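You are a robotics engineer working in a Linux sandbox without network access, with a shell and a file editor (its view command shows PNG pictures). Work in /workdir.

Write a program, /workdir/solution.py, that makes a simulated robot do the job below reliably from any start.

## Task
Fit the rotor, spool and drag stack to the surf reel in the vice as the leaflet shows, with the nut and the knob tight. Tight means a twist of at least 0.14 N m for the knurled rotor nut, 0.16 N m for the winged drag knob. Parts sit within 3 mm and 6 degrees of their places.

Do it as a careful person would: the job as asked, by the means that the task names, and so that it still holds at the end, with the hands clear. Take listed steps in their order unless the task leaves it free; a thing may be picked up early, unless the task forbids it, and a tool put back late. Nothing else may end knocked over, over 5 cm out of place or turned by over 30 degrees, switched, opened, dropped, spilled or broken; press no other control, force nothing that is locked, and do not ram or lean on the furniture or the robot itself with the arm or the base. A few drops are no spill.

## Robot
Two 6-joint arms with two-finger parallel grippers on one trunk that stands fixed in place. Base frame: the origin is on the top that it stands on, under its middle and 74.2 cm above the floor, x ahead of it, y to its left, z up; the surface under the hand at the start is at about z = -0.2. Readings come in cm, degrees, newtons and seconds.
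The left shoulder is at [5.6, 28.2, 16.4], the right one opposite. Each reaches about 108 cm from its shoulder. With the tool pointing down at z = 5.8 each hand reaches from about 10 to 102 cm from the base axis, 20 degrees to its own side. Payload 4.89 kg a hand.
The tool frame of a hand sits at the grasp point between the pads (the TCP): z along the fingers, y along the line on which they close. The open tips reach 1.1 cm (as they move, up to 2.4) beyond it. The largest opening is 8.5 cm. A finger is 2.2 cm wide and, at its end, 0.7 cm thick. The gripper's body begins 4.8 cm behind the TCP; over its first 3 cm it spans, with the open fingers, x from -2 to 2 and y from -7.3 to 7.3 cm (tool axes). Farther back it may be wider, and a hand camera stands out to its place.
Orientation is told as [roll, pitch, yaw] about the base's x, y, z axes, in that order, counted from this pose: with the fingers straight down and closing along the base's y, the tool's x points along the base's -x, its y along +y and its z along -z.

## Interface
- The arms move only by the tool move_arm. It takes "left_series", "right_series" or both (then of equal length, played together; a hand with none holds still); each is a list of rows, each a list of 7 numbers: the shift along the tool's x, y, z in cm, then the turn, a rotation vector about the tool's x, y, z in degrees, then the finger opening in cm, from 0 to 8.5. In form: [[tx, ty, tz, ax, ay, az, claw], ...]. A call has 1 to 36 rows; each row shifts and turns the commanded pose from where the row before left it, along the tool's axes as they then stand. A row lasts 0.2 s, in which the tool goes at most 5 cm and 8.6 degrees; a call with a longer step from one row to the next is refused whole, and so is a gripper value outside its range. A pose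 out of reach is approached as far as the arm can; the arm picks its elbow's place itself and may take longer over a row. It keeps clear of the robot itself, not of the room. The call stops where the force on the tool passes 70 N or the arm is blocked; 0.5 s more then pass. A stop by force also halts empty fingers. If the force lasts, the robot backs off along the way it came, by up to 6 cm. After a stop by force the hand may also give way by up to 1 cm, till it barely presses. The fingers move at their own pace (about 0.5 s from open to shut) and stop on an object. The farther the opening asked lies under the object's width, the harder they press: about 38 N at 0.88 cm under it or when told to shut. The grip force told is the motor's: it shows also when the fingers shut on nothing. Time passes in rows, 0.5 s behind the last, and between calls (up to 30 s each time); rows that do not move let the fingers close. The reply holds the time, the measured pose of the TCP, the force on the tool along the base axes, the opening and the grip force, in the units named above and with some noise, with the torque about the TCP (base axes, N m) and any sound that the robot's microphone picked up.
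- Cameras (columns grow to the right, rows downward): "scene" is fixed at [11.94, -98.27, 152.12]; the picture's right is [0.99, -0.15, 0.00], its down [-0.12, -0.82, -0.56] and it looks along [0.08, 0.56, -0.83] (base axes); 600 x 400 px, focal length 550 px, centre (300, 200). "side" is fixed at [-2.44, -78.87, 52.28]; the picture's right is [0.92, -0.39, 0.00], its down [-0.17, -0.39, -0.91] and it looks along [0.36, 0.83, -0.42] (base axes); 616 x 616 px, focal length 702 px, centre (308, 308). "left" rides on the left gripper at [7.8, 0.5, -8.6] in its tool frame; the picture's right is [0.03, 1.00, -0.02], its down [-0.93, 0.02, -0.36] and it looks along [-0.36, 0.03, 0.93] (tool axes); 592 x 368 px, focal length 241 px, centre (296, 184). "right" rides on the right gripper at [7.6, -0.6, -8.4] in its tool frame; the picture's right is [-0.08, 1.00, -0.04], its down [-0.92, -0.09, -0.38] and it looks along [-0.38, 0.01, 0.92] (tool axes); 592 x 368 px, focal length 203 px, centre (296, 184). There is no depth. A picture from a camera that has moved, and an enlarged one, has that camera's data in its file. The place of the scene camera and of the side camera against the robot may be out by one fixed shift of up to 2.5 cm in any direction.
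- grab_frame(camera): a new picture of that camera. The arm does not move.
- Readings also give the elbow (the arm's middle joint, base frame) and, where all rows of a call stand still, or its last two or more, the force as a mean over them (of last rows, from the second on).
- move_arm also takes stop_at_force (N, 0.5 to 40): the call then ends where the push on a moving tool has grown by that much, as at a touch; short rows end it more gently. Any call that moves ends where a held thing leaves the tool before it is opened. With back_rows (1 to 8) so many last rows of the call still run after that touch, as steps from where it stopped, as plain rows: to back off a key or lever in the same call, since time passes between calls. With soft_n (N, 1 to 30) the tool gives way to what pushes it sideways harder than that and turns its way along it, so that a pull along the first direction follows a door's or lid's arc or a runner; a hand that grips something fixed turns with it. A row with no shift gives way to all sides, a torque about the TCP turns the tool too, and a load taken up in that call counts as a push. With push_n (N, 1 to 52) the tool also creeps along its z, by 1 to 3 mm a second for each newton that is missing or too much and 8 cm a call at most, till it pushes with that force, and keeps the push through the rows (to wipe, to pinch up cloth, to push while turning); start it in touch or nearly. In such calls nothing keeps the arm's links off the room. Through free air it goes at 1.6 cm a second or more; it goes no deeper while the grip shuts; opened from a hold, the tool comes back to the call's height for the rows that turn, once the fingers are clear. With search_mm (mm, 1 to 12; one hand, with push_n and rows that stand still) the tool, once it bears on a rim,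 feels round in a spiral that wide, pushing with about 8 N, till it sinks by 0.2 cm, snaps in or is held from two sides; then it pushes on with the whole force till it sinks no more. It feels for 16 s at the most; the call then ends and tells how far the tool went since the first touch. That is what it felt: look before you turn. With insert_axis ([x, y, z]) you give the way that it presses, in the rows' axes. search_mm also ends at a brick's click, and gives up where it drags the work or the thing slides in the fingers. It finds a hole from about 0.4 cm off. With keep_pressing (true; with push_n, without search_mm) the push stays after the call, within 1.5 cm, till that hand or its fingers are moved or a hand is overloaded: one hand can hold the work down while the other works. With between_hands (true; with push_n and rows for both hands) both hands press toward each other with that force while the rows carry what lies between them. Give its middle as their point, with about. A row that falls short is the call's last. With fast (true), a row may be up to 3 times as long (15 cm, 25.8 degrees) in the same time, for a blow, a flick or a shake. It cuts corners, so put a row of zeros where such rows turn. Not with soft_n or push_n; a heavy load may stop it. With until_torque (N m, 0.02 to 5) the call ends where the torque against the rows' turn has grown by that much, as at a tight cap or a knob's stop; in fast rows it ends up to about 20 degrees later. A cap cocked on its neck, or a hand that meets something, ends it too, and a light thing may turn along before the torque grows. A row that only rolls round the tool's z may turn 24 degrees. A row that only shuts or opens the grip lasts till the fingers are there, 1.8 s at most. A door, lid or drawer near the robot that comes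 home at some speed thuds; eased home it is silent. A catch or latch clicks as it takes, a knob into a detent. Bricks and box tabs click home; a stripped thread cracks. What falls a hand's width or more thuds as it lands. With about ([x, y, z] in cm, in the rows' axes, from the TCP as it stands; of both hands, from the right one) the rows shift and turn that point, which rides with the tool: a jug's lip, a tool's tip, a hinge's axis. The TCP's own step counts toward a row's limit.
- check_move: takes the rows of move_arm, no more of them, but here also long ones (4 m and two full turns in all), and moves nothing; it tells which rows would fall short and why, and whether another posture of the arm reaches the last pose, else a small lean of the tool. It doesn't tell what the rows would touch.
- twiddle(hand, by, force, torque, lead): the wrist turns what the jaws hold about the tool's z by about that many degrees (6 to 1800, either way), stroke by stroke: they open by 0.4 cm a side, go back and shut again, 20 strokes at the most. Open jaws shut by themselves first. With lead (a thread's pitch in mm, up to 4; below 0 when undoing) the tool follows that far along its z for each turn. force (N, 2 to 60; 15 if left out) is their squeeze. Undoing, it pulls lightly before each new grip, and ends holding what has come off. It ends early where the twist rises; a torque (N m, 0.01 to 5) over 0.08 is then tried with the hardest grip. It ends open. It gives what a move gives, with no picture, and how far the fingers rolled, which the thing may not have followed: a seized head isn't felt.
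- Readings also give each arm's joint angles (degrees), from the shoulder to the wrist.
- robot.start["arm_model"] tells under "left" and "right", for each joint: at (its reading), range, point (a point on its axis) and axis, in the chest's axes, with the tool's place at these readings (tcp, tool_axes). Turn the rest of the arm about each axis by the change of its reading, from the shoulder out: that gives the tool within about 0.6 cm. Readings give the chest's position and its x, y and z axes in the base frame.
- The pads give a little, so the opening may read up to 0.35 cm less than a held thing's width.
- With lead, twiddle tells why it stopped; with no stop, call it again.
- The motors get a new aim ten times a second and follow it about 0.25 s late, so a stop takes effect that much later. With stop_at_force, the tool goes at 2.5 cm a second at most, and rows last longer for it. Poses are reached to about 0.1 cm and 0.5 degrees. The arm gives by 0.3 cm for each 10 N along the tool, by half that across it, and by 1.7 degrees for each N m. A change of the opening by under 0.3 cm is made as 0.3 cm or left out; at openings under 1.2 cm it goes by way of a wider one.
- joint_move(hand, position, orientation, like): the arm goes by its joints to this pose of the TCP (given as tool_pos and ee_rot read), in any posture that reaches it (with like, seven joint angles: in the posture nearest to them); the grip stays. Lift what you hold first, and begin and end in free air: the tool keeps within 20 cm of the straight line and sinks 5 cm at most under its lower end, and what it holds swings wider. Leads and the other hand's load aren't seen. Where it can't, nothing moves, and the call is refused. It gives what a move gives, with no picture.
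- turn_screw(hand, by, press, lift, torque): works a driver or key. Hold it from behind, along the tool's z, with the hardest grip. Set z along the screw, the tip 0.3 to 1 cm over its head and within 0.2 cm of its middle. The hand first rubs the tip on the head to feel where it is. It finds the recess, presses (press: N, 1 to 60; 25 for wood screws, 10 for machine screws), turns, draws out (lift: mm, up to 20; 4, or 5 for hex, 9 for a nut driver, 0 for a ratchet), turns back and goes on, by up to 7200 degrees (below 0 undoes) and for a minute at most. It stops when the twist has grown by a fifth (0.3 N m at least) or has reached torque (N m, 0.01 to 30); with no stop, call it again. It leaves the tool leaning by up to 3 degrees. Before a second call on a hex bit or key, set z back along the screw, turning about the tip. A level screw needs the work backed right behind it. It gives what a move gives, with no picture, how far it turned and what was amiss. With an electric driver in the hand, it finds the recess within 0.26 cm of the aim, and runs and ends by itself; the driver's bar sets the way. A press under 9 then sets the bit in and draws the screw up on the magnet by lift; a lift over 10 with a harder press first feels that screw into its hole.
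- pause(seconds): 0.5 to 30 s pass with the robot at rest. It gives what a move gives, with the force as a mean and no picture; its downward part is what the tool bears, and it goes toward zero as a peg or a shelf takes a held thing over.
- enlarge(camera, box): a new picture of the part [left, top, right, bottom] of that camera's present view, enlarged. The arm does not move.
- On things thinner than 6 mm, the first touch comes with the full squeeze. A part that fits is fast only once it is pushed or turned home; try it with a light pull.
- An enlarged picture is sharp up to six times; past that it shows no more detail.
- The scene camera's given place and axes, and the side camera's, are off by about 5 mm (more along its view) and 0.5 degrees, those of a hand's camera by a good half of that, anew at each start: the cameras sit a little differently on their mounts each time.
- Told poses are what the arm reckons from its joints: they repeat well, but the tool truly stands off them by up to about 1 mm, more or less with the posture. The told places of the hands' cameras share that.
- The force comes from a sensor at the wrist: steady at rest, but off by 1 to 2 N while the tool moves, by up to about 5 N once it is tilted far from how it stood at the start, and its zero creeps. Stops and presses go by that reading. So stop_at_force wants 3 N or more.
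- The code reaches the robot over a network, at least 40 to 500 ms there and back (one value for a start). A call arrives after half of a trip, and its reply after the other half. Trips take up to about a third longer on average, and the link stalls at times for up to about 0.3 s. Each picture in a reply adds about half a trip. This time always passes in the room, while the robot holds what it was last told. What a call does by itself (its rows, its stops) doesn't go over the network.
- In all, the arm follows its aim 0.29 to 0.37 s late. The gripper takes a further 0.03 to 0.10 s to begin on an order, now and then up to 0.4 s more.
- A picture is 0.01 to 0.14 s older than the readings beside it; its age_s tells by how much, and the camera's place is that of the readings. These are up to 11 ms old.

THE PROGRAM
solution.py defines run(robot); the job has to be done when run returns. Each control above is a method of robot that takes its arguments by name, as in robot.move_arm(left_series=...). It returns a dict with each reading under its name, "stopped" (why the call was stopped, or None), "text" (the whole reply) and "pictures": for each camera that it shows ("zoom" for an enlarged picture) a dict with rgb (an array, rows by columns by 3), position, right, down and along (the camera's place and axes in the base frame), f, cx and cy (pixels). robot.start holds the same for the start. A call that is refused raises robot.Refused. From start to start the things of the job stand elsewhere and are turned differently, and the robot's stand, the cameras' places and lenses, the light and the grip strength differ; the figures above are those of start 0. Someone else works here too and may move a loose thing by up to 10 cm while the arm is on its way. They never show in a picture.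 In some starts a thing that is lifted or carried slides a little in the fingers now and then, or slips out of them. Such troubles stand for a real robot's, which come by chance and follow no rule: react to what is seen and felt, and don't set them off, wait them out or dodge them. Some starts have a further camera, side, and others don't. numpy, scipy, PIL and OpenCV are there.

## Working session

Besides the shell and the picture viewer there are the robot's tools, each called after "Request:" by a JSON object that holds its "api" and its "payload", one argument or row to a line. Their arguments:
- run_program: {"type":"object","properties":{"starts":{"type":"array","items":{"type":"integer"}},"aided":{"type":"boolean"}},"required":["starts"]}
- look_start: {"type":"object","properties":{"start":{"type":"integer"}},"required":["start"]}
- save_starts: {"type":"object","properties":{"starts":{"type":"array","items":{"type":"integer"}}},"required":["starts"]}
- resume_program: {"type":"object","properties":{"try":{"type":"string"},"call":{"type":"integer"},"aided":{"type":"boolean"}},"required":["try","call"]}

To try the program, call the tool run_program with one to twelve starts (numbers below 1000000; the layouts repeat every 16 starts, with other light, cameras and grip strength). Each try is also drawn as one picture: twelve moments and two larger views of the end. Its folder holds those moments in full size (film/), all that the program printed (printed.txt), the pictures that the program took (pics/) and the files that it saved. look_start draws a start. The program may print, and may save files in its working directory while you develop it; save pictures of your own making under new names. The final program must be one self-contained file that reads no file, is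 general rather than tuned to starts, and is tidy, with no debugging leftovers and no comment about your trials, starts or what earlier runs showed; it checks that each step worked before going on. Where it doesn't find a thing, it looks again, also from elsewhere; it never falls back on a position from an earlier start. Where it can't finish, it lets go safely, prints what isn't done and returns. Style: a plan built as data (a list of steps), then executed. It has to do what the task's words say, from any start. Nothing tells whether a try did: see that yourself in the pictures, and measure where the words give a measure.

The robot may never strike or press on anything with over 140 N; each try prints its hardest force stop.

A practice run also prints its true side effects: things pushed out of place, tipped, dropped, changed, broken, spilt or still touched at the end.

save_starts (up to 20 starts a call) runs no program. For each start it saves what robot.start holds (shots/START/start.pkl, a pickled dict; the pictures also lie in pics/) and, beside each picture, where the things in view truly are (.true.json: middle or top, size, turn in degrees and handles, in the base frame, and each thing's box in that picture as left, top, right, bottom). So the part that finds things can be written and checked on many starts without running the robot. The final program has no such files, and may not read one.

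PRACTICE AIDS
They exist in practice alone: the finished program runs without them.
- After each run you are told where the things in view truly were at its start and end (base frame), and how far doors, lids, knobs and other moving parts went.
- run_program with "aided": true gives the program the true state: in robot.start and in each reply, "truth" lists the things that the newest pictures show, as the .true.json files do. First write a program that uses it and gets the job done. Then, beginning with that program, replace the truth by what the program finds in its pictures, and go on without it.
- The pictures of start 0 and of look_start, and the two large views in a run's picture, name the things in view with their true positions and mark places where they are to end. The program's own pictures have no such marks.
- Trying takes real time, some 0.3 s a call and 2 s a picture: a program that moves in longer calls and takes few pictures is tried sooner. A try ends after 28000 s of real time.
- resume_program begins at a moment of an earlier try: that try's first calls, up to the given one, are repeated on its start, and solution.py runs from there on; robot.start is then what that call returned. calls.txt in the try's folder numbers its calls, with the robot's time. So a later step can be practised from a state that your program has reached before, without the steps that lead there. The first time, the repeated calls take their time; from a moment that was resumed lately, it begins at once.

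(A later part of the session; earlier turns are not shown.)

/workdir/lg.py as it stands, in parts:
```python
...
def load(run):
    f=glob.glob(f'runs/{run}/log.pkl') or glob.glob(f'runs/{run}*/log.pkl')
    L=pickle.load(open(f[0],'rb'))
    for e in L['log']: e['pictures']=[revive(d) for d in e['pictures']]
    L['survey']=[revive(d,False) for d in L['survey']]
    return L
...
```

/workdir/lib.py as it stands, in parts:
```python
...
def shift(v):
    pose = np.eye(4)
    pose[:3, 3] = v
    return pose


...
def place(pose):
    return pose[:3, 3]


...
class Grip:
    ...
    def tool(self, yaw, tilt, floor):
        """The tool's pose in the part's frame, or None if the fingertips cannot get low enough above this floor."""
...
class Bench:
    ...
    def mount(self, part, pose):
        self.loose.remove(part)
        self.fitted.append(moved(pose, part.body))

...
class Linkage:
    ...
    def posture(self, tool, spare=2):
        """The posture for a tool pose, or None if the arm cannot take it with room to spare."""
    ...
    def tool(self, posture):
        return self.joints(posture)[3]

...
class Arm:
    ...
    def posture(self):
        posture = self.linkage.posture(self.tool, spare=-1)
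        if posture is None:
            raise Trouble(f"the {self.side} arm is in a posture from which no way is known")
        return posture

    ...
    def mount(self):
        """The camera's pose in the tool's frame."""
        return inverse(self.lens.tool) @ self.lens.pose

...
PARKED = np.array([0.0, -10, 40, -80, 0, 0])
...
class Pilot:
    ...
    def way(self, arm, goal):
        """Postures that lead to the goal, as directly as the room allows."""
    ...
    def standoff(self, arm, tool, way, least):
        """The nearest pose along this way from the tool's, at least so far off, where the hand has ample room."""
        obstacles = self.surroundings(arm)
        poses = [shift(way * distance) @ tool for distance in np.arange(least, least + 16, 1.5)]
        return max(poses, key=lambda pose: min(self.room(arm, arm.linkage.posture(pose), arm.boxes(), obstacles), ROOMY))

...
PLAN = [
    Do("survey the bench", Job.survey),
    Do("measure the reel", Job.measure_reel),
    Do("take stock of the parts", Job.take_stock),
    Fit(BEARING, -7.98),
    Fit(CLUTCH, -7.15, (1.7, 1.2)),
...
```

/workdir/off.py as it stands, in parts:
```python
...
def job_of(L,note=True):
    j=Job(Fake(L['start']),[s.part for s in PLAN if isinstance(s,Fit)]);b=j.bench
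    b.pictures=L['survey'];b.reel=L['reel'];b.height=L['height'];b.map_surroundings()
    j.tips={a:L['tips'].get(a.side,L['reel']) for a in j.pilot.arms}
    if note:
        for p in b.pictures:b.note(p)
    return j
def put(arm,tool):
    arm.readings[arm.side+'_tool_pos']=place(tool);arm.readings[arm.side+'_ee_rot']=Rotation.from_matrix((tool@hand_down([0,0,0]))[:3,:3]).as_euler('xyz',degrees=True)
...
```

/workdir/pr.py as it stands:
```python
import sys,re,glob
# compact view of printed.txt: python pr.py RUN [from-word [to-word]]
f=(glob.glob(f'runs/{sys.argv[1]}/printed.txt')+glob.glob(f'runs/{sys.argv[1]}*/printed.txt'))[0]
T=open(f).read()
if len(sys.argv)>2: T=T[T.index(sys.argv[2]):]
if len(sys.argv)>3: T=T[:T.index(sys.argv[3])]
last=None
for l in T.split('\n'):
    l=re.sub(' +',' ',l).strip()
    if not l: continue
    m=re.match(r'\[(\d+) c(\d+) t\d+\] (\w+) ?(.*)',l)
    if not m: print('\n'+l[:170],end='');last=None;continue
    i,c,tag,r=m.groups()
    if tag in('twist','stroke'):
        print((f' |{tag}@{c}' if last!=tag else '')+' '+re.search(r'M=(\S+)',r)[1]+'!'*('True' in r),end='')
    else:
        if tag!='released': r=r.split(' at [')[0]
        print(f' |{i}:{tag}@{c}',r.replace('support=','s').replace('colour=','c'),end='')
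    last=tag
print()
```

Request:
{"api": "run_program", "payload": {
  "starts": [32,33,34,37,38,39,40,42,43,44,46,47],
  "aided": true
}}

```text
start 32: the program ran to its end; ended at 614 s after 309 calls; force stops 1, the hardest at 119 N; side effects: none; picture: runs/022_start32/film.png
truly, at the start (base frame, cm): pinion bearing middle [23.6, -10.8, 0.5], turned -33.0 degrees; roller clutch middle [33.2, -3.6, 0.1], turned -152.0 degrees; clutch hood middle [37.7, -36.6, 0.2], turned -1.0 degrees; surf reel rotor middle [39.2, -17.2, 3.0], turned 160.0 degrees; click wheel middle [43.8, 10.5, -0.3], turned 13.0 degrees; surf reel spool middle [25.3, -20.1, 2.3], turned -43.0 degrees; carbon drag disc middle [29.8, 13.8, 1.0], turned -92.0 degrees; steel drag disc middle [28.2, 20.2, 1.0], turned 109.0 degrees; carbon drag disc middle [35.1, 21.8, 1.0], turned -87.0 degrees; bronze drag disc middle [26.7, 26.8, 1.0], turned 98.0 degrees; carbon drag disc middle [36.6, 15.3, 1.0], turned 118.0 degrees; pressure plate middle [33.6, 28.4, 1.2], turned -63.0 degrees; knurled rotor nut middle [26.6, -4.6, 0.0], turned 18.0 degrees; winged drag knob middle [36.9, 38.9, 0.4], turned -111.0 degrees; leaflet middle [60.1, 1.0, 12.6], turned -81.0 degrees; white parts board middle [31.6, -20.3, 0.1], turned -85.0 degrees
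truly, at the end (base frame, cm): pinion bearing middle [28.8, -0.4, 8.3], turned -30.0 degrees; roller clutch middle [28.8, -0.4, 9.5], turned -161.0 degrees; clutch hood middle [28.8, -0.3, 9.2], turned 92.0 degrees; surf reel rotor middle [29.6, -0.4, 11.5], turned -91.0 degrees; click wheel middle [43.8, 10.5, -0.3], turned 13.0 degrees; surf reel spool middle [25.3, -20.1, 2.3], turned -43.0 degrees; carbon drag disc middle [29.8, 13.8, 1.0], turned -92.0 degrees; steel drag disc middle [28.2, 20.2, 1.0], turned 109.0 degrees; carbon drag disc middle [35.1, 21.8, 1.0], turned -87.0 degrees; bronze drag disc middle [26.7, 26.8, 1.0], turned 98.0 degrees; carbon drag disc middle [36.6, 15.3, 1.0], turned 118.0 degrees; pressure plate middle [33.6, 28.4, 1.2], turned -63.0 degrees; knurled rotor nut middle [28.8, -0.4, 11.4], turned -98.0 degrees; winged drag knob middle [36.9, 38.9, 0.4], turned -111.0 degrees; white parts board middle [31.6, -20.3, 0.1], turned -85.0 degrees; white parts board middle [28.6, 20.4, 0.3], turned -77.0 degrees

start 33: the program ran to its end; ended at 284 s after 147 calls; force stops 0; side effects: none; picture: runs/022_start33/film.png
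truly, at the start (base frame, cm): pinion bearing middle [28.6, -11.8, 0.7], turned 169.0 degrees; roller clutch middle [23.0, -36.3, 0.3], turned 136.0 degrees; clutch hood middle [35.4, -7.0, 0.9], turned -9.0 degrees; surf reel rotor middle [23.7, 3.4, 2.4], turned -34.0 degrees; click wheel middle [13.4, -7.9, -0.1], turned 175.0 degrees; surf reel spool middle [46.2, -25.3, 2.4], turned -121.0 degrees; carbon drag disc middle [36.6, 16.6, 1.2], turned 124.0 degrees; steel drag disc middle [41.3, 25.1, 1.2], turned 79.0 degrees; carbon drag disc middle [43.3, 18.6, 1.2], turned -77.0 degrees; bronze drag disc middle [34.7, 23.1, 1.2], turned 114.0 degrees; carbon drag disc middle [32.7, 29.5, 1.2], turned -50.0 degrees; pressure plate middle [39.4, 31.5, 1.4], turned 94.0 degrees; knurled rotor nut middle [49.5, -6.9, 0.2], turned -120.0 degrees; winged drag knob middle [6.5, 21.1, 0.6], turned 138.0 degrees; leaflet middle [62.0, -0.8, 12.7], turned -84.0 degrees; white parts board middle [36.1, -19.2, 0.3], turned -75.0 degrees
truly, at the end (base frame, cm): pinion bearing middle [31.5, 0.1, 9.7], turned 164.0 degrees; roller clutch middle [23.0, -36.3, 0.3], turned 136.0 degrees; clutch hood middle [35.4, -7.0, 0.9], turned -9.0 degrees; surf reel rotor middle [23.7, 3.4, 2.4], turned -34.0 degrees; click wheel middle [13.4, -7.9, -0.1], turned 175.0 degrees; surf reel spool middle [46.2, -25.3, 2.4], turned -121.0 degrees; carbon drag disc middle [36.6, 16.6, 1.2], turned 124.0 degrees; steel drag disc middle [41.3, 25.1, 1.2], turned 79.0 degrees; carbon drag disc middle [43.3, 18.6, 1.2], turned -77.0 degrees; bronze drag disc middle [34.7, 23.1, 1.2], turned 114.0 degrees; carbon drag disc middle [32.7, 29.5, 1.2], turned -50.0 degrees; pressure plate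 middle [39.4, 31.5, 1.4], turned 94.0 degrees; knurled rotor nut middle [49.5, -6.9, 0.2], turned -120.0 degrees; winged drag knob middle [6.5, 21.1, 0.6], turned 138.0 degrees

start 34: the program ran to its end; ended at 516 s after 297 calls; force stops 0; side effects: none; picture: runs/022_start34/film.png
truly, at the start (base frame, cm): pinion bearing middle [25.8, -5.8, 1.1], turned 103.0 degrees; roller clutch middle [24.9, 9.6, 0.7], turned 35.0 degrees; clutch hood middle [29.1, -25.6, 1.7], turned 103.0 degrees; surf reel rotor middle [40.7, -8.0, 3.6], turned -22.0 degrees; click wheel middle [21.7, 4.0, 0.3], turned 96.0 degrees; surf reel spool middle [7.9, -24.7, 2.1], turned -102.0 degrees; carbon drag disc middle [32.7, 16.5, 1.6], turned 96.0 degrees; steel drag disc middle [39.4, 23.4, 1.6], turned 93.0 degrees; carbon drag disc middle [32.4, 23.2, 1.6], turned -100.0 degrees; bronze drag disc middle [32.1, 29.9, 1.6], turned -94.0 degrees; carbon drag disc middle [39.7, 16.7, 1.6], turned 88.0 degrees; pressure plate middle [39.2, 30.1, 1.8], turned 109.0 degrees; knurled rotor nut middle [13.1, -7.1, 0.6], turned 125.0 degrees; winged drag knob middle [31.7, 44.0, 1.1], turned 141.0 degrees; leaflet middle [57.2, 9.9, 13.2], turned -90.0 degrees; white parts board middle [32.5, -16.5, 0.7], turned -96.0 degrees
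truly, at the end (base frame, cm): pinion bearing middle [26.6, 4.3, 8.9], turned 108.0 degrees; roller clutch middle [26.6, 4.2, 10.1], turned 37.0 degrees; clutch hood middle [26.6, 4.2, 9.9], turned 125.0 degrees; surf reel rotor middle [27.3, 4.3, 12.1], turned -86.0 degrees; click wheel middle [21.7, 4.0, 0.3], turned 96.0 degrees; surf reel spool middle [7.9, -24.7, 2.1], turned -102.0 degrees; carbon drag disc middle [32.7, 16.5, 1.6], turned 96.0 degrees; steel drag disc middle [39.4, 23.4, 1.6], turned 93.0 degrees; carbon drag disc middle [32.4, 23.2, 1.6], turned -100.0 degrees; bronze drag disc middle [32.1, 29.9, 1.6], turned -94.0 degrees; carbon drag disc middle [39.7, 16.7, 1.6], turned 88.0 degrees; pressure plate middle [39.2, 30.1, 1.8], turned 109.0 degrees; knurled rotor nut middle [26.6, 4.3, 12.0], turned 172.0 degrees; winged drag knob middle [31.7, 44.0, 1.1], turned 141.0 degrees; white parts board middle [32.8, 23.2, 0.9], turned -88.0 degrees; white parts board middle [32.5, -16.5, 0.7], turned -96.0 degrees

start 37: the program ran to its end; ended at 634 s after 328 calls; force stops 1, the hardest at 83 N; side effects: none; picture: runs/022_start37/film.png
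truly, at the start (base frame, cm): pinion bearing middle [22.6, 14.8, 1.5], turned -94.0 degrees; roller clutch middle [44.6, -9.4, 0.7], turned 143.0 degrees; clutch hood middle [38.8, -0.9, 1.6], turned 152.0 degrees; surf reel rotor middle [9.4, 20.8, 2.8], turned 60.0 degrees; click wheel middle [15.0, 30.9, 0.3], turned -125.0 degrees; surf reel spool middle [28.5, -1.5, 2.9], turned -120.0 degrees; carbon drag disc middle [39.0, 41.7, 1.6], turned -83.0 degrees; steel drag disc middle [37.6, 48.3, 1.6], turned 96.0 degrees; carbon drag disc middle [30.8, 46.9, 1.6], turned -79.0 degrees; bronze drag disc middle [32.0, 40.4, 1.6], turned -60.0 degrees; carbon drag disc middle [29.6, 53.5, 1.6], turned 92.0 degrees; pressure plate middle [36.4, 54.9, 1.8], turned 106.0 degrees; knurled rotor nut middle [28.9, 60.9, 0.6], turned 130.0 degrees; winged drag knob middle [21.7, 23.7, 1.1], turned 164.0 degrees; leaflet middle [54.2, 24.0, 13.2], turned -91.0 degrees; white parts board middle [29.4, 6.5, 0.7], turned -94.0 degrees
truly, at the end (base frame, cm): pinion bearing middle [27.8, 25.3, 8.9], turned -98.0 degrees; roller clutch middle [27.8, 25.3, 10.1], turned 141.0 degrees; clutch hood middle [27.8, 25.3, 9.8], turned 170.0 degrees; surf reel rotor middle [28.6, 25.3, 12.1], turned -92.0 degrees; click wheel middle [15.0, 30.9, 0.3], turned -125.0 degrees; surf reel spool middle [28.5, -1.5, 2.9], turned -120.0 degrees; carbon drag disc middle [39.0, 41.7, 1.6], turned -83.0 degrees; steel drag disc middle [37.6, 48.3, 1.6], turned 96.0 degrees; carbon drag disc middle [30.8, 46.9, 1.6], turned -79.0 degrees; bronze drag disc middle [32.0, 40.4, 1.6], turned -60.0 degrees; carbon drag disc middle [29.6, 53.5, 1.6], turned 92.0 degrees; pressure plate middle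 [36.4, 54.9, 1.8], turned 106.0 degrees; knurled rotor nut middle [28.9, 60.9, 0.6], turned 130.0 degrees; winged drag knob middle [21.7, 23.7, 1.1], turned 164.0 degrees

start 38: the program ran to its end; ended at 642 s after 329 calls; force stops 0; side effects: none; picture: runs/022_start38/film.png
truly, at the start (base frame, cm): pinion bearing middle [26.6, -20.2, 1.5], turned -73.0 degrees; roller clutch middle [15.0, -27.5, 0.7], turned 71.0 degrees; clutch hood middle [24.3, -2.1, 0.8], turned -133.0 degrees; surf reel rotor middle [39.8, -13.4, 3.6], turned 110.0 degrees; click wheel middle [35.4, 8.0, 0.3], turned 60.0 degrees; surf reel spool middle [48.1, -23.3, 2.5], turned 41.0 degrees; carbon drag disc middle [24.3, 13.2, 1.6], turned -103.0 degrees; steel drag disc middle [30.6, 20.6, 1.6], turned -66.0 degrees; carbon drag disc middle [23.6, 20.0, 1.6], turned -83.0 degrees; bronze drag disc middle [31.2, 14.0, 1.6], turned -87.0 degrees; carbon drag disc middle [23.0, 26.6, 1.6], turned -73.0 degrees; pressure plate middle [30.0, 27.3, 1.8], turned 112.0 degrees; knurled rotor nut middle [25.1, 33.0, 0.6], turned 167.0 degrees; winged drag knob middle [8.9, 20.3, 1.0], turned -143.0 degrees; leaflet middle [57.3, 7.2, 13.1], turned -83.0 degrees; white parts board middle [24.0, 20.0, 0.8], turned -85.0 degrees
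truly, at the end (base frame, cm): pinion bearing middle [29.0, -2.3, 8.9], turned -78.0 degrees; roller clutch middle [29.0, -2.4, 10.1], turned 69.0 degrees; clutch hood middle [29.0, -2.3, 9.8], turned -164.0 degrees; surf reel rotor middle [29.7, -2.2, 12.1], turned -81.0 degrees; click wheel middle [35.4, 8.0, 0.3], turned 60.0 degrees; surf reel spool middle [48.1, -23.3, 2.5], turned 41.0 degrees; carbon drag disc middle [24.3, 13.2, 1.6], turned -103.0 degrees; steel drag disc middle [30.6, 20.6, 1.6], turned -66.0 degrees; carbon drag disc middle [23.6, 20.0, 1.6], turned -83.0 degrees; bronze drag disc middle [31.2, 14.0, 1.6], turned -87.0 degrees; carbon drag disc middle [23.0, 26.6, 1.6], turned -73.0 degrees; pressure plate middle [30.0, 27.3, 1.8], turned 112.0 degrees; knurled rotor nut middle [29.0, -2.3, 12.0], turned 32.0 degrees; winged drag knob middle [8.9, 20.3, 1.0], turned -143.0 degrees; white parts board middle [24.0, 20.0, 0.8], turned -85.0 degrees; white parts board middle [35.9, -25.6, 0.7], turned -73.0 degrees

start 39: the program ran to its end; ended at 298 s after 159 calls; force stops 0; side effects: none; picture: runs/022_start39/film.png
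truly, at the start (base frame, cm): pinion bearing middle [21.6, -4.5, 1.5], turned -104.0 degrees; roller clutch middle [27.3, -22.3, 1.5], turned 163.0 degrees; clutch hood middle [26.5, -17.9, 1.7], turned 68.0 degrees; surf reel rotor middle [39.2, -13.1, 3.4], turned 36.0 degrees; click wheel middle [15.3, 7.2, 0.3], turned 41.0 degrees; surf reel spool middle [27.4, -10.8, 2.9], turned 134.0 degrees; carbon drag disc middle [42.7, 18.3, 1.6], turned 103.0 degrees; steel drag disc middle [33.7, 30.4, 1.6], turned 89.0 degrees; carbon drag disc middle [35.9, 17.1, 1.6], turned 88.0 degrees; bronze drag disc middle [41.6, 24.9, 1.6], turned -54.0 degrees; carbon drag disc middle [34.7, 23.8, 1.6], turned 120.0 degrees; pressure plate middle [40.5, 31.5, 1.8], turned -90.0 degrees; knurled rotor nut middle [27.9, 14.6, 1.4], turned 84.0 degrees; winged drag knob middle [7.6, 15.8, 1.1], turned 166.0 degrees; leaflet middle [59.7, 3.1, 13.2], turned -82.0 degrees; white parts board middle [35.0, 23.8, 0.9], turned -81.0 degrees
truly, at the end (base frame, cm): pinion bearing middle [29.7, 1.0, 11.5], turned -108.0 degrees; roller clutch middle [27.3, -22.3, 1.5], turned 163.0 degrees; clutch hood middle [26.5, -17.9, 1.7], turned 68.0 degrees; surf reel rotor middle [39.2, -13.1, 3.4], turned 36.0 degrees; click wheel middle [15.3, 7.2, 0.3], turned 41.0 degrees; surf reel spool middle [27.4, -10.8, 2.9], turned 134.0 degrees; carbon drag disc middle [42.7, 18.3, 1.6], turned 103.0 degrees; steel drag disc middle [33.7, 30.4, 1.6], turned 89.0 degrees; carbon drag disc middle [35.9, 17.1, 1.6], turned 88.0 degrees; bronze drag disc middle [41.6, 24.9, 1.6], turned -54.0 degrees; carbon drag disc middle [34.7, 23.8, 1.6], turned 120.0 degrees; pressure plate middle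 [40.5, 31.5, 1.8], turned -90.0 degrees; knurled rotor nut middle [27.9, 14.6, 1.4], turned 84.0 degrees; winged drag knob middle [7.6, 15.8, 1.1], turned 166.0 degrees

start 40: the program ran to its end; ended at 656 s after 350 calls; force stops 0; side effects: none; picture: runs/022_start40/film.png
truly, at the start (base frame, cm): pinion bearing middle [33.7, -6.4, 0.7], turned 53.0 degrees; roller clutch middle [13.9, -0.7, 0.3], turned 101.0 degrees; clutch hood middle [39.0, -7.2, 1.2], turned -157.0 degrees; surf reel rotor middle [16.8, -19.3, 2.4], turned -152.0 degrees; click wheel middle [35.8, 7.4, 0.4], turned -15.0 degrees; surf reel spool middle [29.4, -26.8, 2.2], turned 14.0 degrees; carbon drag disc middle [30.2, 13.8, 1.2], turned -65.0 degrees; steel drag disc middle [29.5, 20.4, 1.2], turned -62.0 degrees; carbon drag disc middle [37.1, 14.5, 1.2], turned 103.0 degrees; bronze drag disc middle [36.6, 21.1, 1.2], turned -81.0 degrees; carbon drag disc middle [28.9, 27.2, 1.2], turned -90.0 degrees; pressure plate middle [35.8, 27.8, 1.4], turned -110.0 degrees; knurled rotor nut middle [24.2, 0.5, 0.2], turned -137.0 degrees; winged drag knob middle [22.3, 41.0, 0.6], turned -124.0 degrees; leaflet middle [60.3, 3.5, 12.8], turned -77.0 degrees; white parts board middle [29.9, 20.5, 0.5], turned -84.0 degrees
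truly, at the end (base frame, cm): pinion bearing middle [28.9, 0.8, 8.5], turned -6.0 degrees; roller clutch middle [29.0, 0.8, 9.7], turned 97.0 degrees; clutch hood middle [29.0, 0.8, 9.4], turned -130.0 degrees; surf reel rotor middle [29.7, 0.6, 11.7], turned -108.0 degrees; click wheel middle [35.8, 7.4, 0.4], turned -15.0 degrees; surf reel spool middle [29.4, -26.8, 2.2], turned 14.0 degrees; carbon drag disc middle [30.2, 13.8, 1.2], turned -65.0 degrees; steel drag disc middle [29.5, 20.4, 1.2], turned -62.0 degrees; carbon drag disc middle [37.1, 14.5, 1.2], turned 103.0 degrees; bronze drag disc middle [36.6, 21.1, 1.2], turned -81.0 degrees; carbon drag disc middle [28.9, 27.2, 1.2], turned -90.0 degrees; pressure plate middle [35.8, 27.8, 1.4], turned -110.0 degrees; knurled rotor nut middle [28.9, 0.8, 11.6], turned -157.0 degrees; winged drag knob middle [22.3, 41.0, 0.6], turned -124.0 degrees; white parts board middle [39.2, -15.7, 0.3], turned -93.0 degrees; white parts board middle [29.9, 20.5, 0.5], turned -84.0 degrees

start 42: the program ran to its end; ended at 539 s after 305 calls; force stops 0; side effects: none; picture: runs/022_start42/film.png
truly, at the start (base frame, cm): pinion bearing middle [23.1, -12.7, 0.8], turned 178.0 degrees; roller clutch middle [21.9, 0.6, 0.4], turned 17.0 degrees; surf reel rotor middle [9.6, 13.0, 2.5], turned -131.0 degrees; click wheel middle [35.6, 12.9, 0.0], turned -83.0 degrees; surf reel spool middle [41.8, -20.4, 2.6], turned 96.0 degrees; carbon drag disc middle [26.5, 35.7, 1.3], turned 107.0 degrees; steel drag disc middle [28.5, 22.5, 1.3], turned 80.0 degrees; carbon drag disc middle [35.5, 23.5, 1.3], turned 93.0 degrees; bronze drag disc middle [27.5, 29.1, 1.3], turned -76.0 degrees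; carbon drag disc middle [34.5, 30.1, 1.3], turned 121.0 degrees; pressure plate middle [33.5, 36.8, 1.5], turned 89.0 degrees; knurled rotor nut middle [14.9, 1.3, 0.3], turned 109.0 degrees; winged drag knob middle [11.7, 24.0, 0.8], turned -92.0 degrees; leaflet middle [56.9, 9.3, 12.9], turned -85.0 degrees; white parts board middle [32.7, -16.0, 0.4], turned -74.0 degrees
truly, at the end (base frame, cm): pinion bearing middle [27.1, 4.9, 8.6], turned 180.0 degrees; roller clutch middle [27.1, 4.9, 9.8], turned 6.0 degrees; clutch hood middle [27.1, 5.0, 9.5], turned -54.0 degrees; surf reel rotor middle [27.8, 5.0, 11.8], turned -86.0 degrees; click wheel middle [35.6, 12.9, 0.0], turned -83.0 degrees; surf reel spool middle [41.8, -20.4, 2.6], turned 96.0 degrees; carbon drag disc middle [26.5, 35.7, 1.3], turned 107.0 degrees; steel drag disc middle [28.5, 22.5, 1.3], turned 80.0 degrees; carbon drag disc middle [35.5, 23.5, 1.3], turned 93.0 degrees; bronze drag disc middle [27.5, 29.1, 1.3], turned -76.0 degrees; carbon drag disc middle [34.5, 30.1, 1.3], turned 121.0 degrees; pressure plate middle [33.5, 36.8, 1.5], turned 89.0 degrees; knurled rotor nut middle [27.1, 4.9, 11.7], turned 107.0 degrees; winged drag knob middle [11.7, 24.0, 0.8], turned -92.0 degrees; white parts board middle [32.7, -16.0, 0.4], turned -74.0 degrees; white parts board middle [27.9, 29.1, 0.6], turned -81.0 degrees

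start 43: the program ran to its end; ended at 595 s after 323 calls; force stops 0; side effects: none; picture: runs/022_start43/film.png
truly, at the start (base frame, cm): pinion bearing middle [28.0, -7.7, 1.0], turned -38.0 degrees; roller clutch middle [30.3, -36.4, 0.6], turned -83.0 degrees; clutch hood middle [11.5, -9.2, 0.7], turned -93.0 degrees; surf reel rotor middle [19.3, 0.3, 2.7], turned -28.0 degrees; click wheel middle [7.8, -1.8, 0.2], turned -102.0 degrees; surf reel spool middle [37.6, -28.0, 2.7], turned 74.0 degrees; carbon drag disc middle [32.4, 12.2, 1.5], turned 85.0 degrees; steel drag disc middle [32.2, 25.7, 1.5], turned 88.0 degrees; carbon drag disc middle [32.3, 19.0, 1.5], turned -105.0 degrees; bronze drag disc middle [39.3, 19.1, 1.5], turned 88.0 degrees; carbon drag disc middle [39.4, 12.4, 1.5], turned 96.0 degrees; pressure plate middle [39.2, 25.8, 1.7], turned 78.0 degrees; knurled rotor nut middle [18.6, 18.4, 0.5], turned 167.0 degrees; winged drag knob middle [43.0, 35.1, 0.9], turned -39.0 degrees; leaflet middle [56.7, -6.2, 13.0], turned -94.0 degrees; white parts board middle [32.6, 19.0, 0.7], turned -89.0 degrees
truly, at the end (base frame, cm): pinion bearing middle [29.6, -1.6, 8.8], turned 61.0 degrees; roller clutch middle [29.6, -1.6, 10.0], turned -82.0 degrees; clutch hood middle [29.6, -1.6, 9.7], turned -92.0 degrees; surf reel rotor middle [30.3, -1.7, 12.0], turned -92.0 degrees; click wheel middle [7.8, -1.8, 0.2], turned -102.0 degrees; surf reel spool middle [37.6, -28.0, 2.7], turned 74.0 degrees; carbon drag disc middle [32.4, 12.2, 1.5], turned 85.0 degrees; steel drag disc middle [32.2, 25.7, 1.5], turned 88.0 degrees; carbon drag disc middle [32.3, 19.0, 1.5], turned -105.0 degrees; bronze drag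 disc middle [39.3, 19.1, 1.5], turned 88.0 degrees; carbon drag disc middle [39.4, 12.4, 1.5], turned 96.0 degrees; pressure plate middle [39.2, 25.8, 1.7], turned 78.0 degrees; knurled rotor nut middle [29.6, -1.6, 11.9], turned 113.0 degrees; winged drag knob middle [43.0, 35.1, 0.9], turned -39.0 degrees; white parts board middle [31.5, -18.3, 0.6], turned -101.0 degrees; white parts board middle [32.6, 19.0, 0.7], turned -89.0 degrees

start 44: the program ran to its end; ended at 575 s after 295 calls; force stops 0; side effects: none; picture: runs/022_start44/film.png
truly, at the start (base frame, cm): pinion bearing middle [15.9, -19.6, 0.2], turned 171.0 degrees; roller clutch middle [13.5, 7.2, -0.2], turned 173.0 degrees; clutch hood middle [27.2, -17.0, 0.7], turned 130.0 degrees; surf reel rotor middle [34.0, -12.0, 2.7], turned 26.0 degrees; click wheel middle [39.5, 35.3, -0.6], turned -113.0 degrees; surf reel spool middle [22.9, -12.5, 2.0], turned -179.0 degrees; carbon drag disc middle [36.9, 18.8, 0.7], turned -112.0 degrees; steel drag disc middle [35.9, 12.1, 0.7], turned -117.0 degrees; carbon drag disc middle [31.0, 26.5, 0.7], turned -116.0 degrees; bronze drag disc middle [30.0, 19.9, 0.7], turned 72.0 degrees; carbon drag disc middle [29.0, 13.2, 0.7], turned -118.0 degrees; pressure plate middle [38.0, 25.4, 0.9], turned 70.0 degrees; knurled rotor nut middle [23.8, 16.5, 0.5], turned 40.0 degrees; winged drag knob middle [5.6, 10.7, 0.2], turned 29.0 degrees; leaflet middle [56.5, 8.4, 12.3], turned -80.0 degrees; white parts board middle [30.4, 19.8, 0.0], turned -99.0 degrees
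truly, at the end (base frame, cm): pinion bearing middle [26.9, -0.2, 8.0], turned 86.0 degrees; roller clutch middle [26.9, -0.2, 9.2], turned 169.0 degrees; clutch hood middle [26.9, -0.2, 8.9], turned 124.0 degrees; surf reel rotor middle [27.6, 0.0, 11.2], turned -81.0 degrees; click wheel middle [39.5, 35.3, -0.6], turned -113.0 degrees; surf reel spool middle [22.9, -12.5, 2.0], turned -179.0 degrees; carbon drag disc middle [36.9, 18.8, 0.7], turned -112.0 degrees; steel drag disc middle [35.9, 12.1, 0.7], turned -117.0 degrees; carbon drag disc middle [31.0, 26.5, 0.7], turned -116.0 degrees; bronze drag disc middle [30.0, 19.9, 0.7], turned 72.0 degrees; carbon drag disc middle [29.0, 13.2, 0.7], turned -118.0 degrees; pressure plate middle [38.0, 25.4, 0.9], turned 70.0 degrees; knurled rotor nut middle [26.9, -0.2, 11.1], turned 178.0 degrees; winged drag knob middle [5.6, 10.7, 0.2], turned 29.0 degrees; white parts board middle [27.3, -20.2, -0.2], turned -59.0 degrees; white parts board middle [30.4, 19.8, 0.0], turned -99.0 degrees

start 46: the program ran to its end; ended at 626 s after 311 calls; force stops 0; side effects: none; picture: runs/022_start46/film.png
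truly, at the start (base frame, cm): pinion bearing middle [20.5, -10.2, 0.4], turned 25.0 degrees; roller clutch middle [12.9, -8.7, 0.0], turned 22.0 degrees; clutch hood middle [41.5, -14.5, 0.1], turned 12.0 degrees; surf reel rotor middle [2.9, -19.7, 2.1], turned -83.0 degrees; click wheel middle [29.1, 25.1, 0.4], turned 25.0 degrees; surf reel spool middle [40.3, -25.0, 2.0], turned 132.0 degrees; carbon drag disc middle [36.1, 14.8, 0.9], turned -71.0 degrees; steel drag disc middle [42.3, 22.2, 0.9], turned -74.0 degrees; carbon drag disc middle [35.4, 21.5, 0.9], turned -81.0 degrees; bronze drag disc middle [43.0, 15.5, 0.9], turned -93.0 degrees; carbon drag disc middle [34.7, 28.2, 0.9], turned 99.0 degrees; pressure plate middle [41.8, 28.8, 1.1], turned -70.0 degrees; knurled rotor nut middle [16.4, 4.7, -0.1], turned 176.0 degrees; winged drag knob middle [23.6, 2.2, 0.4], turned 171.0 degrees; leaflet middle [57.4, 1.7, 12.5], turned -93.0 degrees; white parts board middle [35.7, 21.5, 0.2], turned -85.0 degrees
truly, at the end (base frame, cm): pinion bearing middle [27.4, -0.6, 8.2], turned 23.0 degrees; roller clutch middle [27.3, -0.6, 9.4], turned 23.0 degrees; clutch hood middle [27.4, -0.6, 9.1], turned -93.0 degrees; surf reel rotor middle [28.1, -0.6, 11.4], turned -94.0 degrees; click wheel middle [29.1, 25.1, 0.4], turned 25.0 degrees; surf reel spool middle [40.3, -25.0, 2.0], turned 132.0 degrees; carbon drag disc middle [36.1, 14.8, 0.9], turned -71.0 degrees; steel drag disc middle [42.3, 22.2, 0.9], turned -74.0 degrees; carbon drag disc middle [35.4, 21.5, 0.9], turned -81.0 degrees; bronze drag disc middle [43.0, 15.5, 0.9], turned -93.0 degrees; carbon drag disc middle [34.7, 28.2, 0.9], turned 99.0 degrees; pressure plate middle [41.8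, 28.8, 1.1], turned -70.0 degrees; knurled rotor nut middle [27.3, -0.6, 11.3], turned -91.0 degrees; winged drag knob middle [23.6, 2.2, 0.4], turned 171.0 degrees; white parts board middle [28.4, -19.3, 0.0], turned -84.0 degrees; white parts board middle [35.7, 21.5, 0.2], turned -85.0 degrees

start 47: the program ran to its end; ended at 517 s after 296 calls; force stops 0; side effects: none; picture: runs/022_start47/film.png
truly, at the start (base frame, cm): pinion bearing middle [22.2, -7.1, 0.8], turned 62.0 degrees; roller clutch middle [43.8, -16.2, 0.4], turned -116.0 degrees; clutch hood middle [33.7, -26.0, 1.3], turned 34.0 degrees; surf reel rotor middle [25.5, -24.2, 3.3], turned 54.0 degrees; click wheel middle [18.0, -2.3, 0.0], turned 104.0 degrees; surf reel spool middle [10.3, -24.8, 1.8], turned 62.0 degrees; carbon drag disc middle [39.8, 13.5, 1.3], turned -86.0 degrees; steel drag disc middle [31.0, 17.7, 1.3], turned -78.0 degrees; carbon drag disc middle [37.6, 19.9, 1.3], turned -45.0 degrees; bronze drag disc middle [33.1, 11.4, 1.3], turned 131.0 degrees; carbon drag disc middle [29.0, 24.1, 1.3], turned 127.0 degrees; pressure plate middle [35.6, 26.2, 1.5], turned -84.0 degrees; knurled rotor nut middle [44.0, -9.8, 0.3], turned -39.0 degrees; winged drag knob middle [3.1, 22.8, 0.7], turned 123.0 degrees; leaflet middle [57.8, -5.8, 12.9], turned -94.0 degrees; white parts board middle [31.4, 17.8, 0.6], turned -72.0 degrees
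truly, at the end (base frame, cm): pinion bearing middle [28.1, -0.6, 8.6], turned -11.0 degrees; roller clutch middle [28.1, -0.6, 9.8], turned -118.0 degrees; clutch hood middle [28.1, -0.6, 9.5], turned 40.0 degrees; surf reel rotor middle [28.8, -0.7, 11.8], turned -93.0 degrees; click wheel middle [18.0, -2.3, 0.0], turned 104.0 degrees; surf reel spool middle [10.3, -24.8, 1.8], turned 62.0 degrees; carbon drag disc middle [39.8, 13.5, 1.3], turned -86.0 degrees; steel drag disc middle [31.0, 17.7, 1.3], turned -78.0 degrees; carbon drag disc middle [37.6, 19.9, 1.3], turned -45.0 degrees; bronze drag disc middle [33.1, 11.4, 1.3], turned 131.0 degrees; carbon drag disc middle [29.0, 24.1, 1.3], turned 127.0 degrees; pressure plate middle [35.6, 26.2, 1.5], turned -84.0 degrees; knurled rotor nut middle [28.1, -0.6, 11.7], turned -145.0 degrees; winged drag knob middle [3.1, 22.8, 0.7], turned 123.0 degrees; white parts board middle [29.6, -17.4, 0.4], turned -91.0 degrees; white parts board middle [31.4, 17.8, 0.6], turned -72.0 degrees
```

```bash
cd /workdir; for d in runs/022_*; do echo "== $d"; grep -vE "^  \[|^Done|^ *$|^Not done|^  File|^    [a-z~^ ]" $d/printed.txt | cut -c1-190; grep -E "NOTE|STOP" $d/printed.txt | cut -c1-170; done
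```

```text
== runs/022_start32
Trying again: the right hand did not get there: stopped in row 12 (right hand): the force on the tool passed its limit at 119 N (the readings are from after the stop); the commanded pose is 
Traceback (most recent call last):
TypeError: can't multiply sequence by non-int of type 'numpy.bool'
real 562 s, cpu 35 s
     STOP 173 stopped in row 12 (right hand): the force on the tool passed its limit [25.22  3.65  1.2 ]
== runs/022_start33
Could not fit the pinion bearing: the right hand has no view of a spot.
real 286 s, cpu 34 s
== runs/022_start34
Traceback (most recent call last):
TypeError: can't multiply sequence by non-int of type 'numpy.bool'
real 493 s, cpu 26 s
== runs/022_start37
Trying again: the fingers met something beside the knurled rotor nut.
Trying again: the fingers met something beside the knurled rotor nut.
Trying again: the fingers met something beside the knurled rotor nut.
Trying again: the fingers met something beside the knurled rotor nut.
Trying again: the fingers met something beside the knurled rotor nut.
Trying again: the fingers met something beside the knurled rotor nut.
Trying again: the fingers met something beside the knurled rotor nut.
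Trying again: the fingers met something beside the knurled rotor nut.
Trying again: the right hand did not get there: stopped in row 23 (right hand): the force on the tool passed its limit at 83 N (the readings are from after the stop); the commanded pose is n
Trying again: the fingers met something beside the knurled rotor nut.
Could not fit the knurled rotor nut: the knurled rotor nut could not be brought to the shaft.
real 581 s, cpu 56 s
     STOP 306 stopped in row 23 (right hand): the force on the tool passed its limit [ 31.12 -29.28   8.09]
== runs/022_start38
Trying again: the fingers met something beside the roller clutch.
Trying again: the right hand did not get there: it fell short.
Traceback (most recent call last):
TypeError: can't multiply sequence by non-int of type 'numpy.bool'
real 591 s, cpu 37 s
     NOTE 133 right hand out of reach, approached as far as the arm can: row 26 (row 26: the arm would meet the robot's body; short by 0.6 cm and 2.0 degrees)
== runs/022_start39
Trying again: the hand met something on its way to the pinion bearing.
Could not fit the pinion bearing: the pinion bearing is nowhere to be seen.
real 300 s, cpu 39 s
== runs/022_start40
Trying again: the right hand did not get there: it fell short.
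Trying again: the fingers met something beside the pinion bearing.
Trying again: the fingers met something beside the pinion bearing.
Trying again: the fingers met something beside the pinion bearing.
Traceback (most recent call last):
TypeError: can't multiply sequence by non-int of type 'numpy.bool'
real 628 s, cpu 42 s
     NOTE 58 right hand out of reach, approached as far as the arm can: row 4 (row 4: the arm would meet the robot's body; short by 0.4 cm and 6.0 degrees)
== runs/022_start42
Traceback (most recent call last):
TypeError: can't multiply sequence by non-int of type 'numpy.bool'
real 526 s, cpu 24 s
== runs/022_start43
Trying again: the clutch hood has been moved.
Traceback (most recent call last):
TypeError: can't multiply sequence by non-int of type 'numpy.bool'
real 559 s, cpu 27 s
== runs/022_start44
Traceback (most recent call last):
TypeError: can't multiply sequence by non-int of type 'numpy.bool'
real 546 s, cpu 28 s
== runs/022_start46
Trying again: the fingers met something beside the knurled rotor nut.
Traceback (most recent call last):
TypeError: can't multiply sequence by non-int of type 'numpy.bool'
real 564 s, cpu 27 s
== runs/022_start47
Traceback (most recent call last):
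TypeError: can't multiply sequence by non-int of type 'numpy.bool'
real 491 s, cpu 25 s
```

```bash
cd /workdir && python pr.py 022_start32 "Done: take stock" | cut -c1-1100 | head -8; python - <<'EOF'
from off import *
L=load('022_start32')
for m in L['moves']:
    if 168<=m[0]<=178: print(m[0],m[1],m[2],m[3],place(m[4]),m[4][:3,2], [l for l in m[5].split('\n') if l.startswith(m[1]+'_joint') or l.startswith(m[1]+'_force') or l.startswith(m[1]+'_moment')])
print(L['reel'])
EOF
```

```text
Done: take stock of the parts. |2:inspect@55 s1.0 c0.99 foot=0.82 |3:grasp@55 cost=0.66 side=left tilt=0.0 |4:hover@61 s1.0 c0.99 d=[ 0.01 0.01 -0.01] |5:gripped@63 w=2.16 F=[-0.1 -0.2 0.8] g=30.7 |6:held@68 s0.99 c0.96 d=[-0.01 0.05 0.04] r=[ 0.01 0.08 -0.09] |7:down@72 hit=False foot=-0.76 F=[ 0. -0.2 -0.2] |8:down@73 foot=-7.19 F=[ 0.8 -0.3 0.6] |9:seated@76 s0.9 c0.59
Done: fit the pinion bearing. |10:inspect@80 s0.96 c0.99 foot=0.07 |11:grasp@80 cost=1.8 side=left tilt=30.0 |12:hover@86 s1.0 c0.99 d=[0.01 0.03 0.02] |13:gripped@88 w=2.79 F=[ 0.9 -0.4 -0.1] g=30.3 |14:held@93 s0.93 c0.9 d=[ 0.03 0.06 -0. ] r=[ 0.33 -0.04 -0.29] |15:down@97 hit=False foot=-0.8 F=[ 1. -0.1 -0.7] |16:down@98 foot=-7.08 F=[0.9 0.2 0.2] |17:pressed@103 excess=-0.05 F=[ 0. -0.2 1.5]
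Done: fit the roller clutch. |18:inspect@109 s0.91 c0.99 foot=0.03 |19:grasp@109 cost=0.0 side=right tilt=0.0 |20:hover@115 s0.9 c0.99 d=[-0.01 -0.02 -0.01] |21:gripped@117 w=3.8 F=[ 0.6 0. -0.1] g=30.8 |22:held@122 s0.93 c0.99 d=[0.02 0.07 0.02] r=[-0.14 0.02 0.06] |23:down@126 hit=False foot=-0.7 F=[-0.3 0.5 0.2] |24:down@127 foot=-7.58 F=[0.4 0. 0.8] |25:pressed@132 excess=0.02 F=[ 0.8 -0.2 1.8]
Done: fit the clutch hood. |26:inspect@137 s0.85 c0.95 foot=0.72 |27:grasp@137 cost=0.03 side=right tilt=0.0 |28:hover@144 s0.8 c0.99 d=[ 0.02 -0. -0.01] |29:gripped@146 w=0.88 F=[-0.5 -0.4 1.6] g=30.5 |30:held@151 s0.58 c0.99 d=[0.08 0.07 0.06] r=[-1.12 0.34 0.82] |31:slid@151 s0.85 c0.99 d=[0.07 0.22 0.1 ] r=[-2.75 -0.07 0.96] |32:held@153 s0.84 c0.99 d=[-0.01 0.03 0.01] r=[-0.5 0.14 -0.14] |33:down@157 hit=False foot=-0.83 F=[ 0.5 0. -0.2] |34:down@158 foot=-7.34 F=[-0.1 -1. 1.4] |35:pressed@163 excess=-0.08 F=[ 0.2 -0.2 1.2] |36:aligned@168 s0.7 error=0.44
Done: fit the surf reel rotor. |37:inspect@172 s0.91 c0.99 foot=0.05 |38:grasp@172 cost=1.49 side=right tilt=58.0
STOP 173 stopped in row 12 (right hand): the force on the tool passed its limit [25.22 3.65 1.2 ]
Trying again: the right hand did not get there: stopped in row 12 (right hand): the force on the tool passed its limit at 119 N (the readings are from after the stop); th |39:inspect@180 s0.98 c0.99 foot=0.01 |40:grasp@180 cost=2.36 side=right tilt=30.0 |41:hover@186 s0.98 c0.99 d=[ 0. -0.01 0. ] |42:gripped@188 w=2.2 F=[ 0.3 0.5 -0.1] g=30.8 |43:held@193 s0.98 c0.99 d=[0.04 0.01 0.02] r=[-0.4 -0.09 0.05] |44:down@197 hit=False foot=-0.81 F=[-0.6 -0.4 -0.3] |45:down@198 foot=-4.61 F=[ 0.3 -0.5 -0.9] |46:pressed@203 excess=-0.06 F=[ 0.2 -0.7 0.4]
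168 right enlarge {'camera': 'right', 'box': [240, 93, 393, 189]} [26.58  2.44 30.08] [ 0.11 -0.14 -0.98] []
169 right move_arm {} [24.9  -6.75 19.62] [ 0.1   0.1  -0.99] ['right_force: [1.1, 0.1, -0.5]', 'right_moment: [-0.01, 0.13, 0.04]', 'right_joint angles: [41.6, -16.4, 0.0, 128.9, 120.6, 89.1, -106.8]']
170 right enlarge {'camera': 'right', 'box': [265, 111, 364, 172]} [24.9  -6.75 19.62] [ 0.1   0.1  -0.99] []
171 right move_arm {} [22.4   0.52 18.54] [ 0.23 -0.27 -0.93] ['right_force: [0.4, -0.5, -0.3]', 'right_moment: [0.01, 0.06, 0.03]', 'right_joint angles: [62.1, 3.9, 0.0, 110.5, 106.2, 109.3, -12.9]']
172 right enlarge {'camera': 'right', 'box': [266, 111, 365, 172]} [22.4   0.52 18.54] [ 0.23 -0.27 -0.93] []
173 right move_arm {} [25.22  3.65  1.2 ] [ 0.48  0.16 -0.86] ['right_force: [0.6, 3.4, 4.6]', 'right_moment: [-0.36, 0.33, 0.1]', 'right_joint angles: [61.4, 24.8, 0.0, 135.4, 183.3, 110.3, -90.0]']
174 right move_arm {} [29.02  4.05 36.61] [-0.45  0.12 -0.89] ['right_force: [-0.1, -1.4, 1.8]', 'right_moment: [0.17, -0.11, -0.09]', 'right_joint angles: [37.8, 6.3, 0.0, 80.2, 68.6, 68.4, 38.5]']
175 right grab_frame {'camera': 'right'} [29.02  4.05 36.61] [-0.45  0.12 -0.89] []
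176 right enlarge {'camera': 'right', 'box': [148, 92, 444, 276]} [29.02  4.05 36.61] [-0.45  0.12 -0.89] []
177 right move_arm {} [26.59 -5.22 19.74] [-0.01  0.04 -1.  ] ['right_force: [0.3, -0.2, -0.1]', 'right_moment: [0.03, 0.05, 0.01]', 'right_joint angles: [41.2, -9.7, 0.0, 121.5, 112.9, 88.3, 17.7]']
178 right enlarge {'camera': 'right', 'box': [266, 110, 365, 172]} [26.59 -5.22 19.74] [-0.01  0.04 -1.  ] []
[[ 0.99 -0.12  0.   28.78]
 [ 0.12  0.99  0.   -0.4 ]
 [ 0.    0.    1.   15.88]
 [ 0.    0.    0.    1.  ]]
```

```bash
cd /workdir && grep -E "^ *173" runs/022_start32/calls.txt | cut -c1-1500; cat > t24.py <<'EOF'
from off import *
L=load('022_start32');j=job_of(L);arm=j.pilot.arms[1]
M={m[0]:m for m in L['moves']}
print(M[173][5][-900:])
put(arm,M[172][4]);put(j.pilot.arms[0],j.pilot.arms[0].linkage.tool(PARKED))
for st in PLAN[3:7]: j.bench.mount(st.part,L['reel']@shift(Z*st.seat))
e=L['log'][38];tool=e['pose']@e['values']['_local'];arm.claw=3.2
hover=tool@shift(-Z*1.8);goal=j.pilot.standoff(arm,hover,-tool[:3,2],5)
print(tool,place(goal))
W=j.pilot.way(arm,arm.linkage.posture(goal))
for w in W: print(w,place(arm.linkage.tool(w)))
EOF
python t24.py
```

```text
173 356.8 s move_arm
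8.95, 97.69]
left_ee_rot: [-0.9, -79.7, 1.0]
left_force: [0.9, -0.3, -1.5]
left_moment: [0.02, -0.17, 0.11]
left_grip_width: 1.72
left_grasp_force: 0.1
left_joint angles: [-1.1, -10.3, 0.0, 40.2, 109.6, 89.1, 0.0]
left_elbow: [-1.58, 41.09, 58.19]
right_tool_pos: [25.22, 3.65, 1.2]
right_ee_rot: [-24.6, 18.6, 143.1]
right_force: [0.6, 3.4, 4.6]
right_moment: [-0.36, 0.33, 0.1]
right_grip_width: 4.64
right_grasp_force: 8.5
right_joint angles: [61.4, 24.8, 0.0, 135.4, 183.3, 110.3, -90.0]
right_elbow: [13.91, -26.01, 55.01]
right joints allow a turn about the tool's z of: [260.0, -80.0]
chest position: [-0.02, 0.01, 16.39]
chest axes: [[1.0, -0.0001, 0.0], [0.0001, 1.0, 0.0], [0.0, 0.0, 1.0]]
stops so far: 1, the hardest at 119 N
stopped in row 12 (right hand): the force on the tool passed its limit at 119 N (the readings are from after the stop); the commanded pose is now the measured one
[[ 0.44  0.56  0.71 25.03]
 [ 0.29 -0.83  0.47 -5.59]
 [ 0.85  0.   -0.53  1.7 ]
 [ 0.    0.    0.    1.  ]] [20.23 -8.8   5.3 ]
[ 62.03   3.91 110.5    8.17 -19.21 -12.92] [22.4   0.52 18.54]
[ 62.03   3.91 110.5    8.17 -19.21 -12.92] [22.4   0.52 18.54]
[  59.81   52.16  161.73  -55.17  -21.9  -165.45] [20.23 -8.8   5.3 ]
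[  59.81   52.16  161.73  -55.17  -21.9  -165.45] [20.23 -8.8   5.3 ]
```

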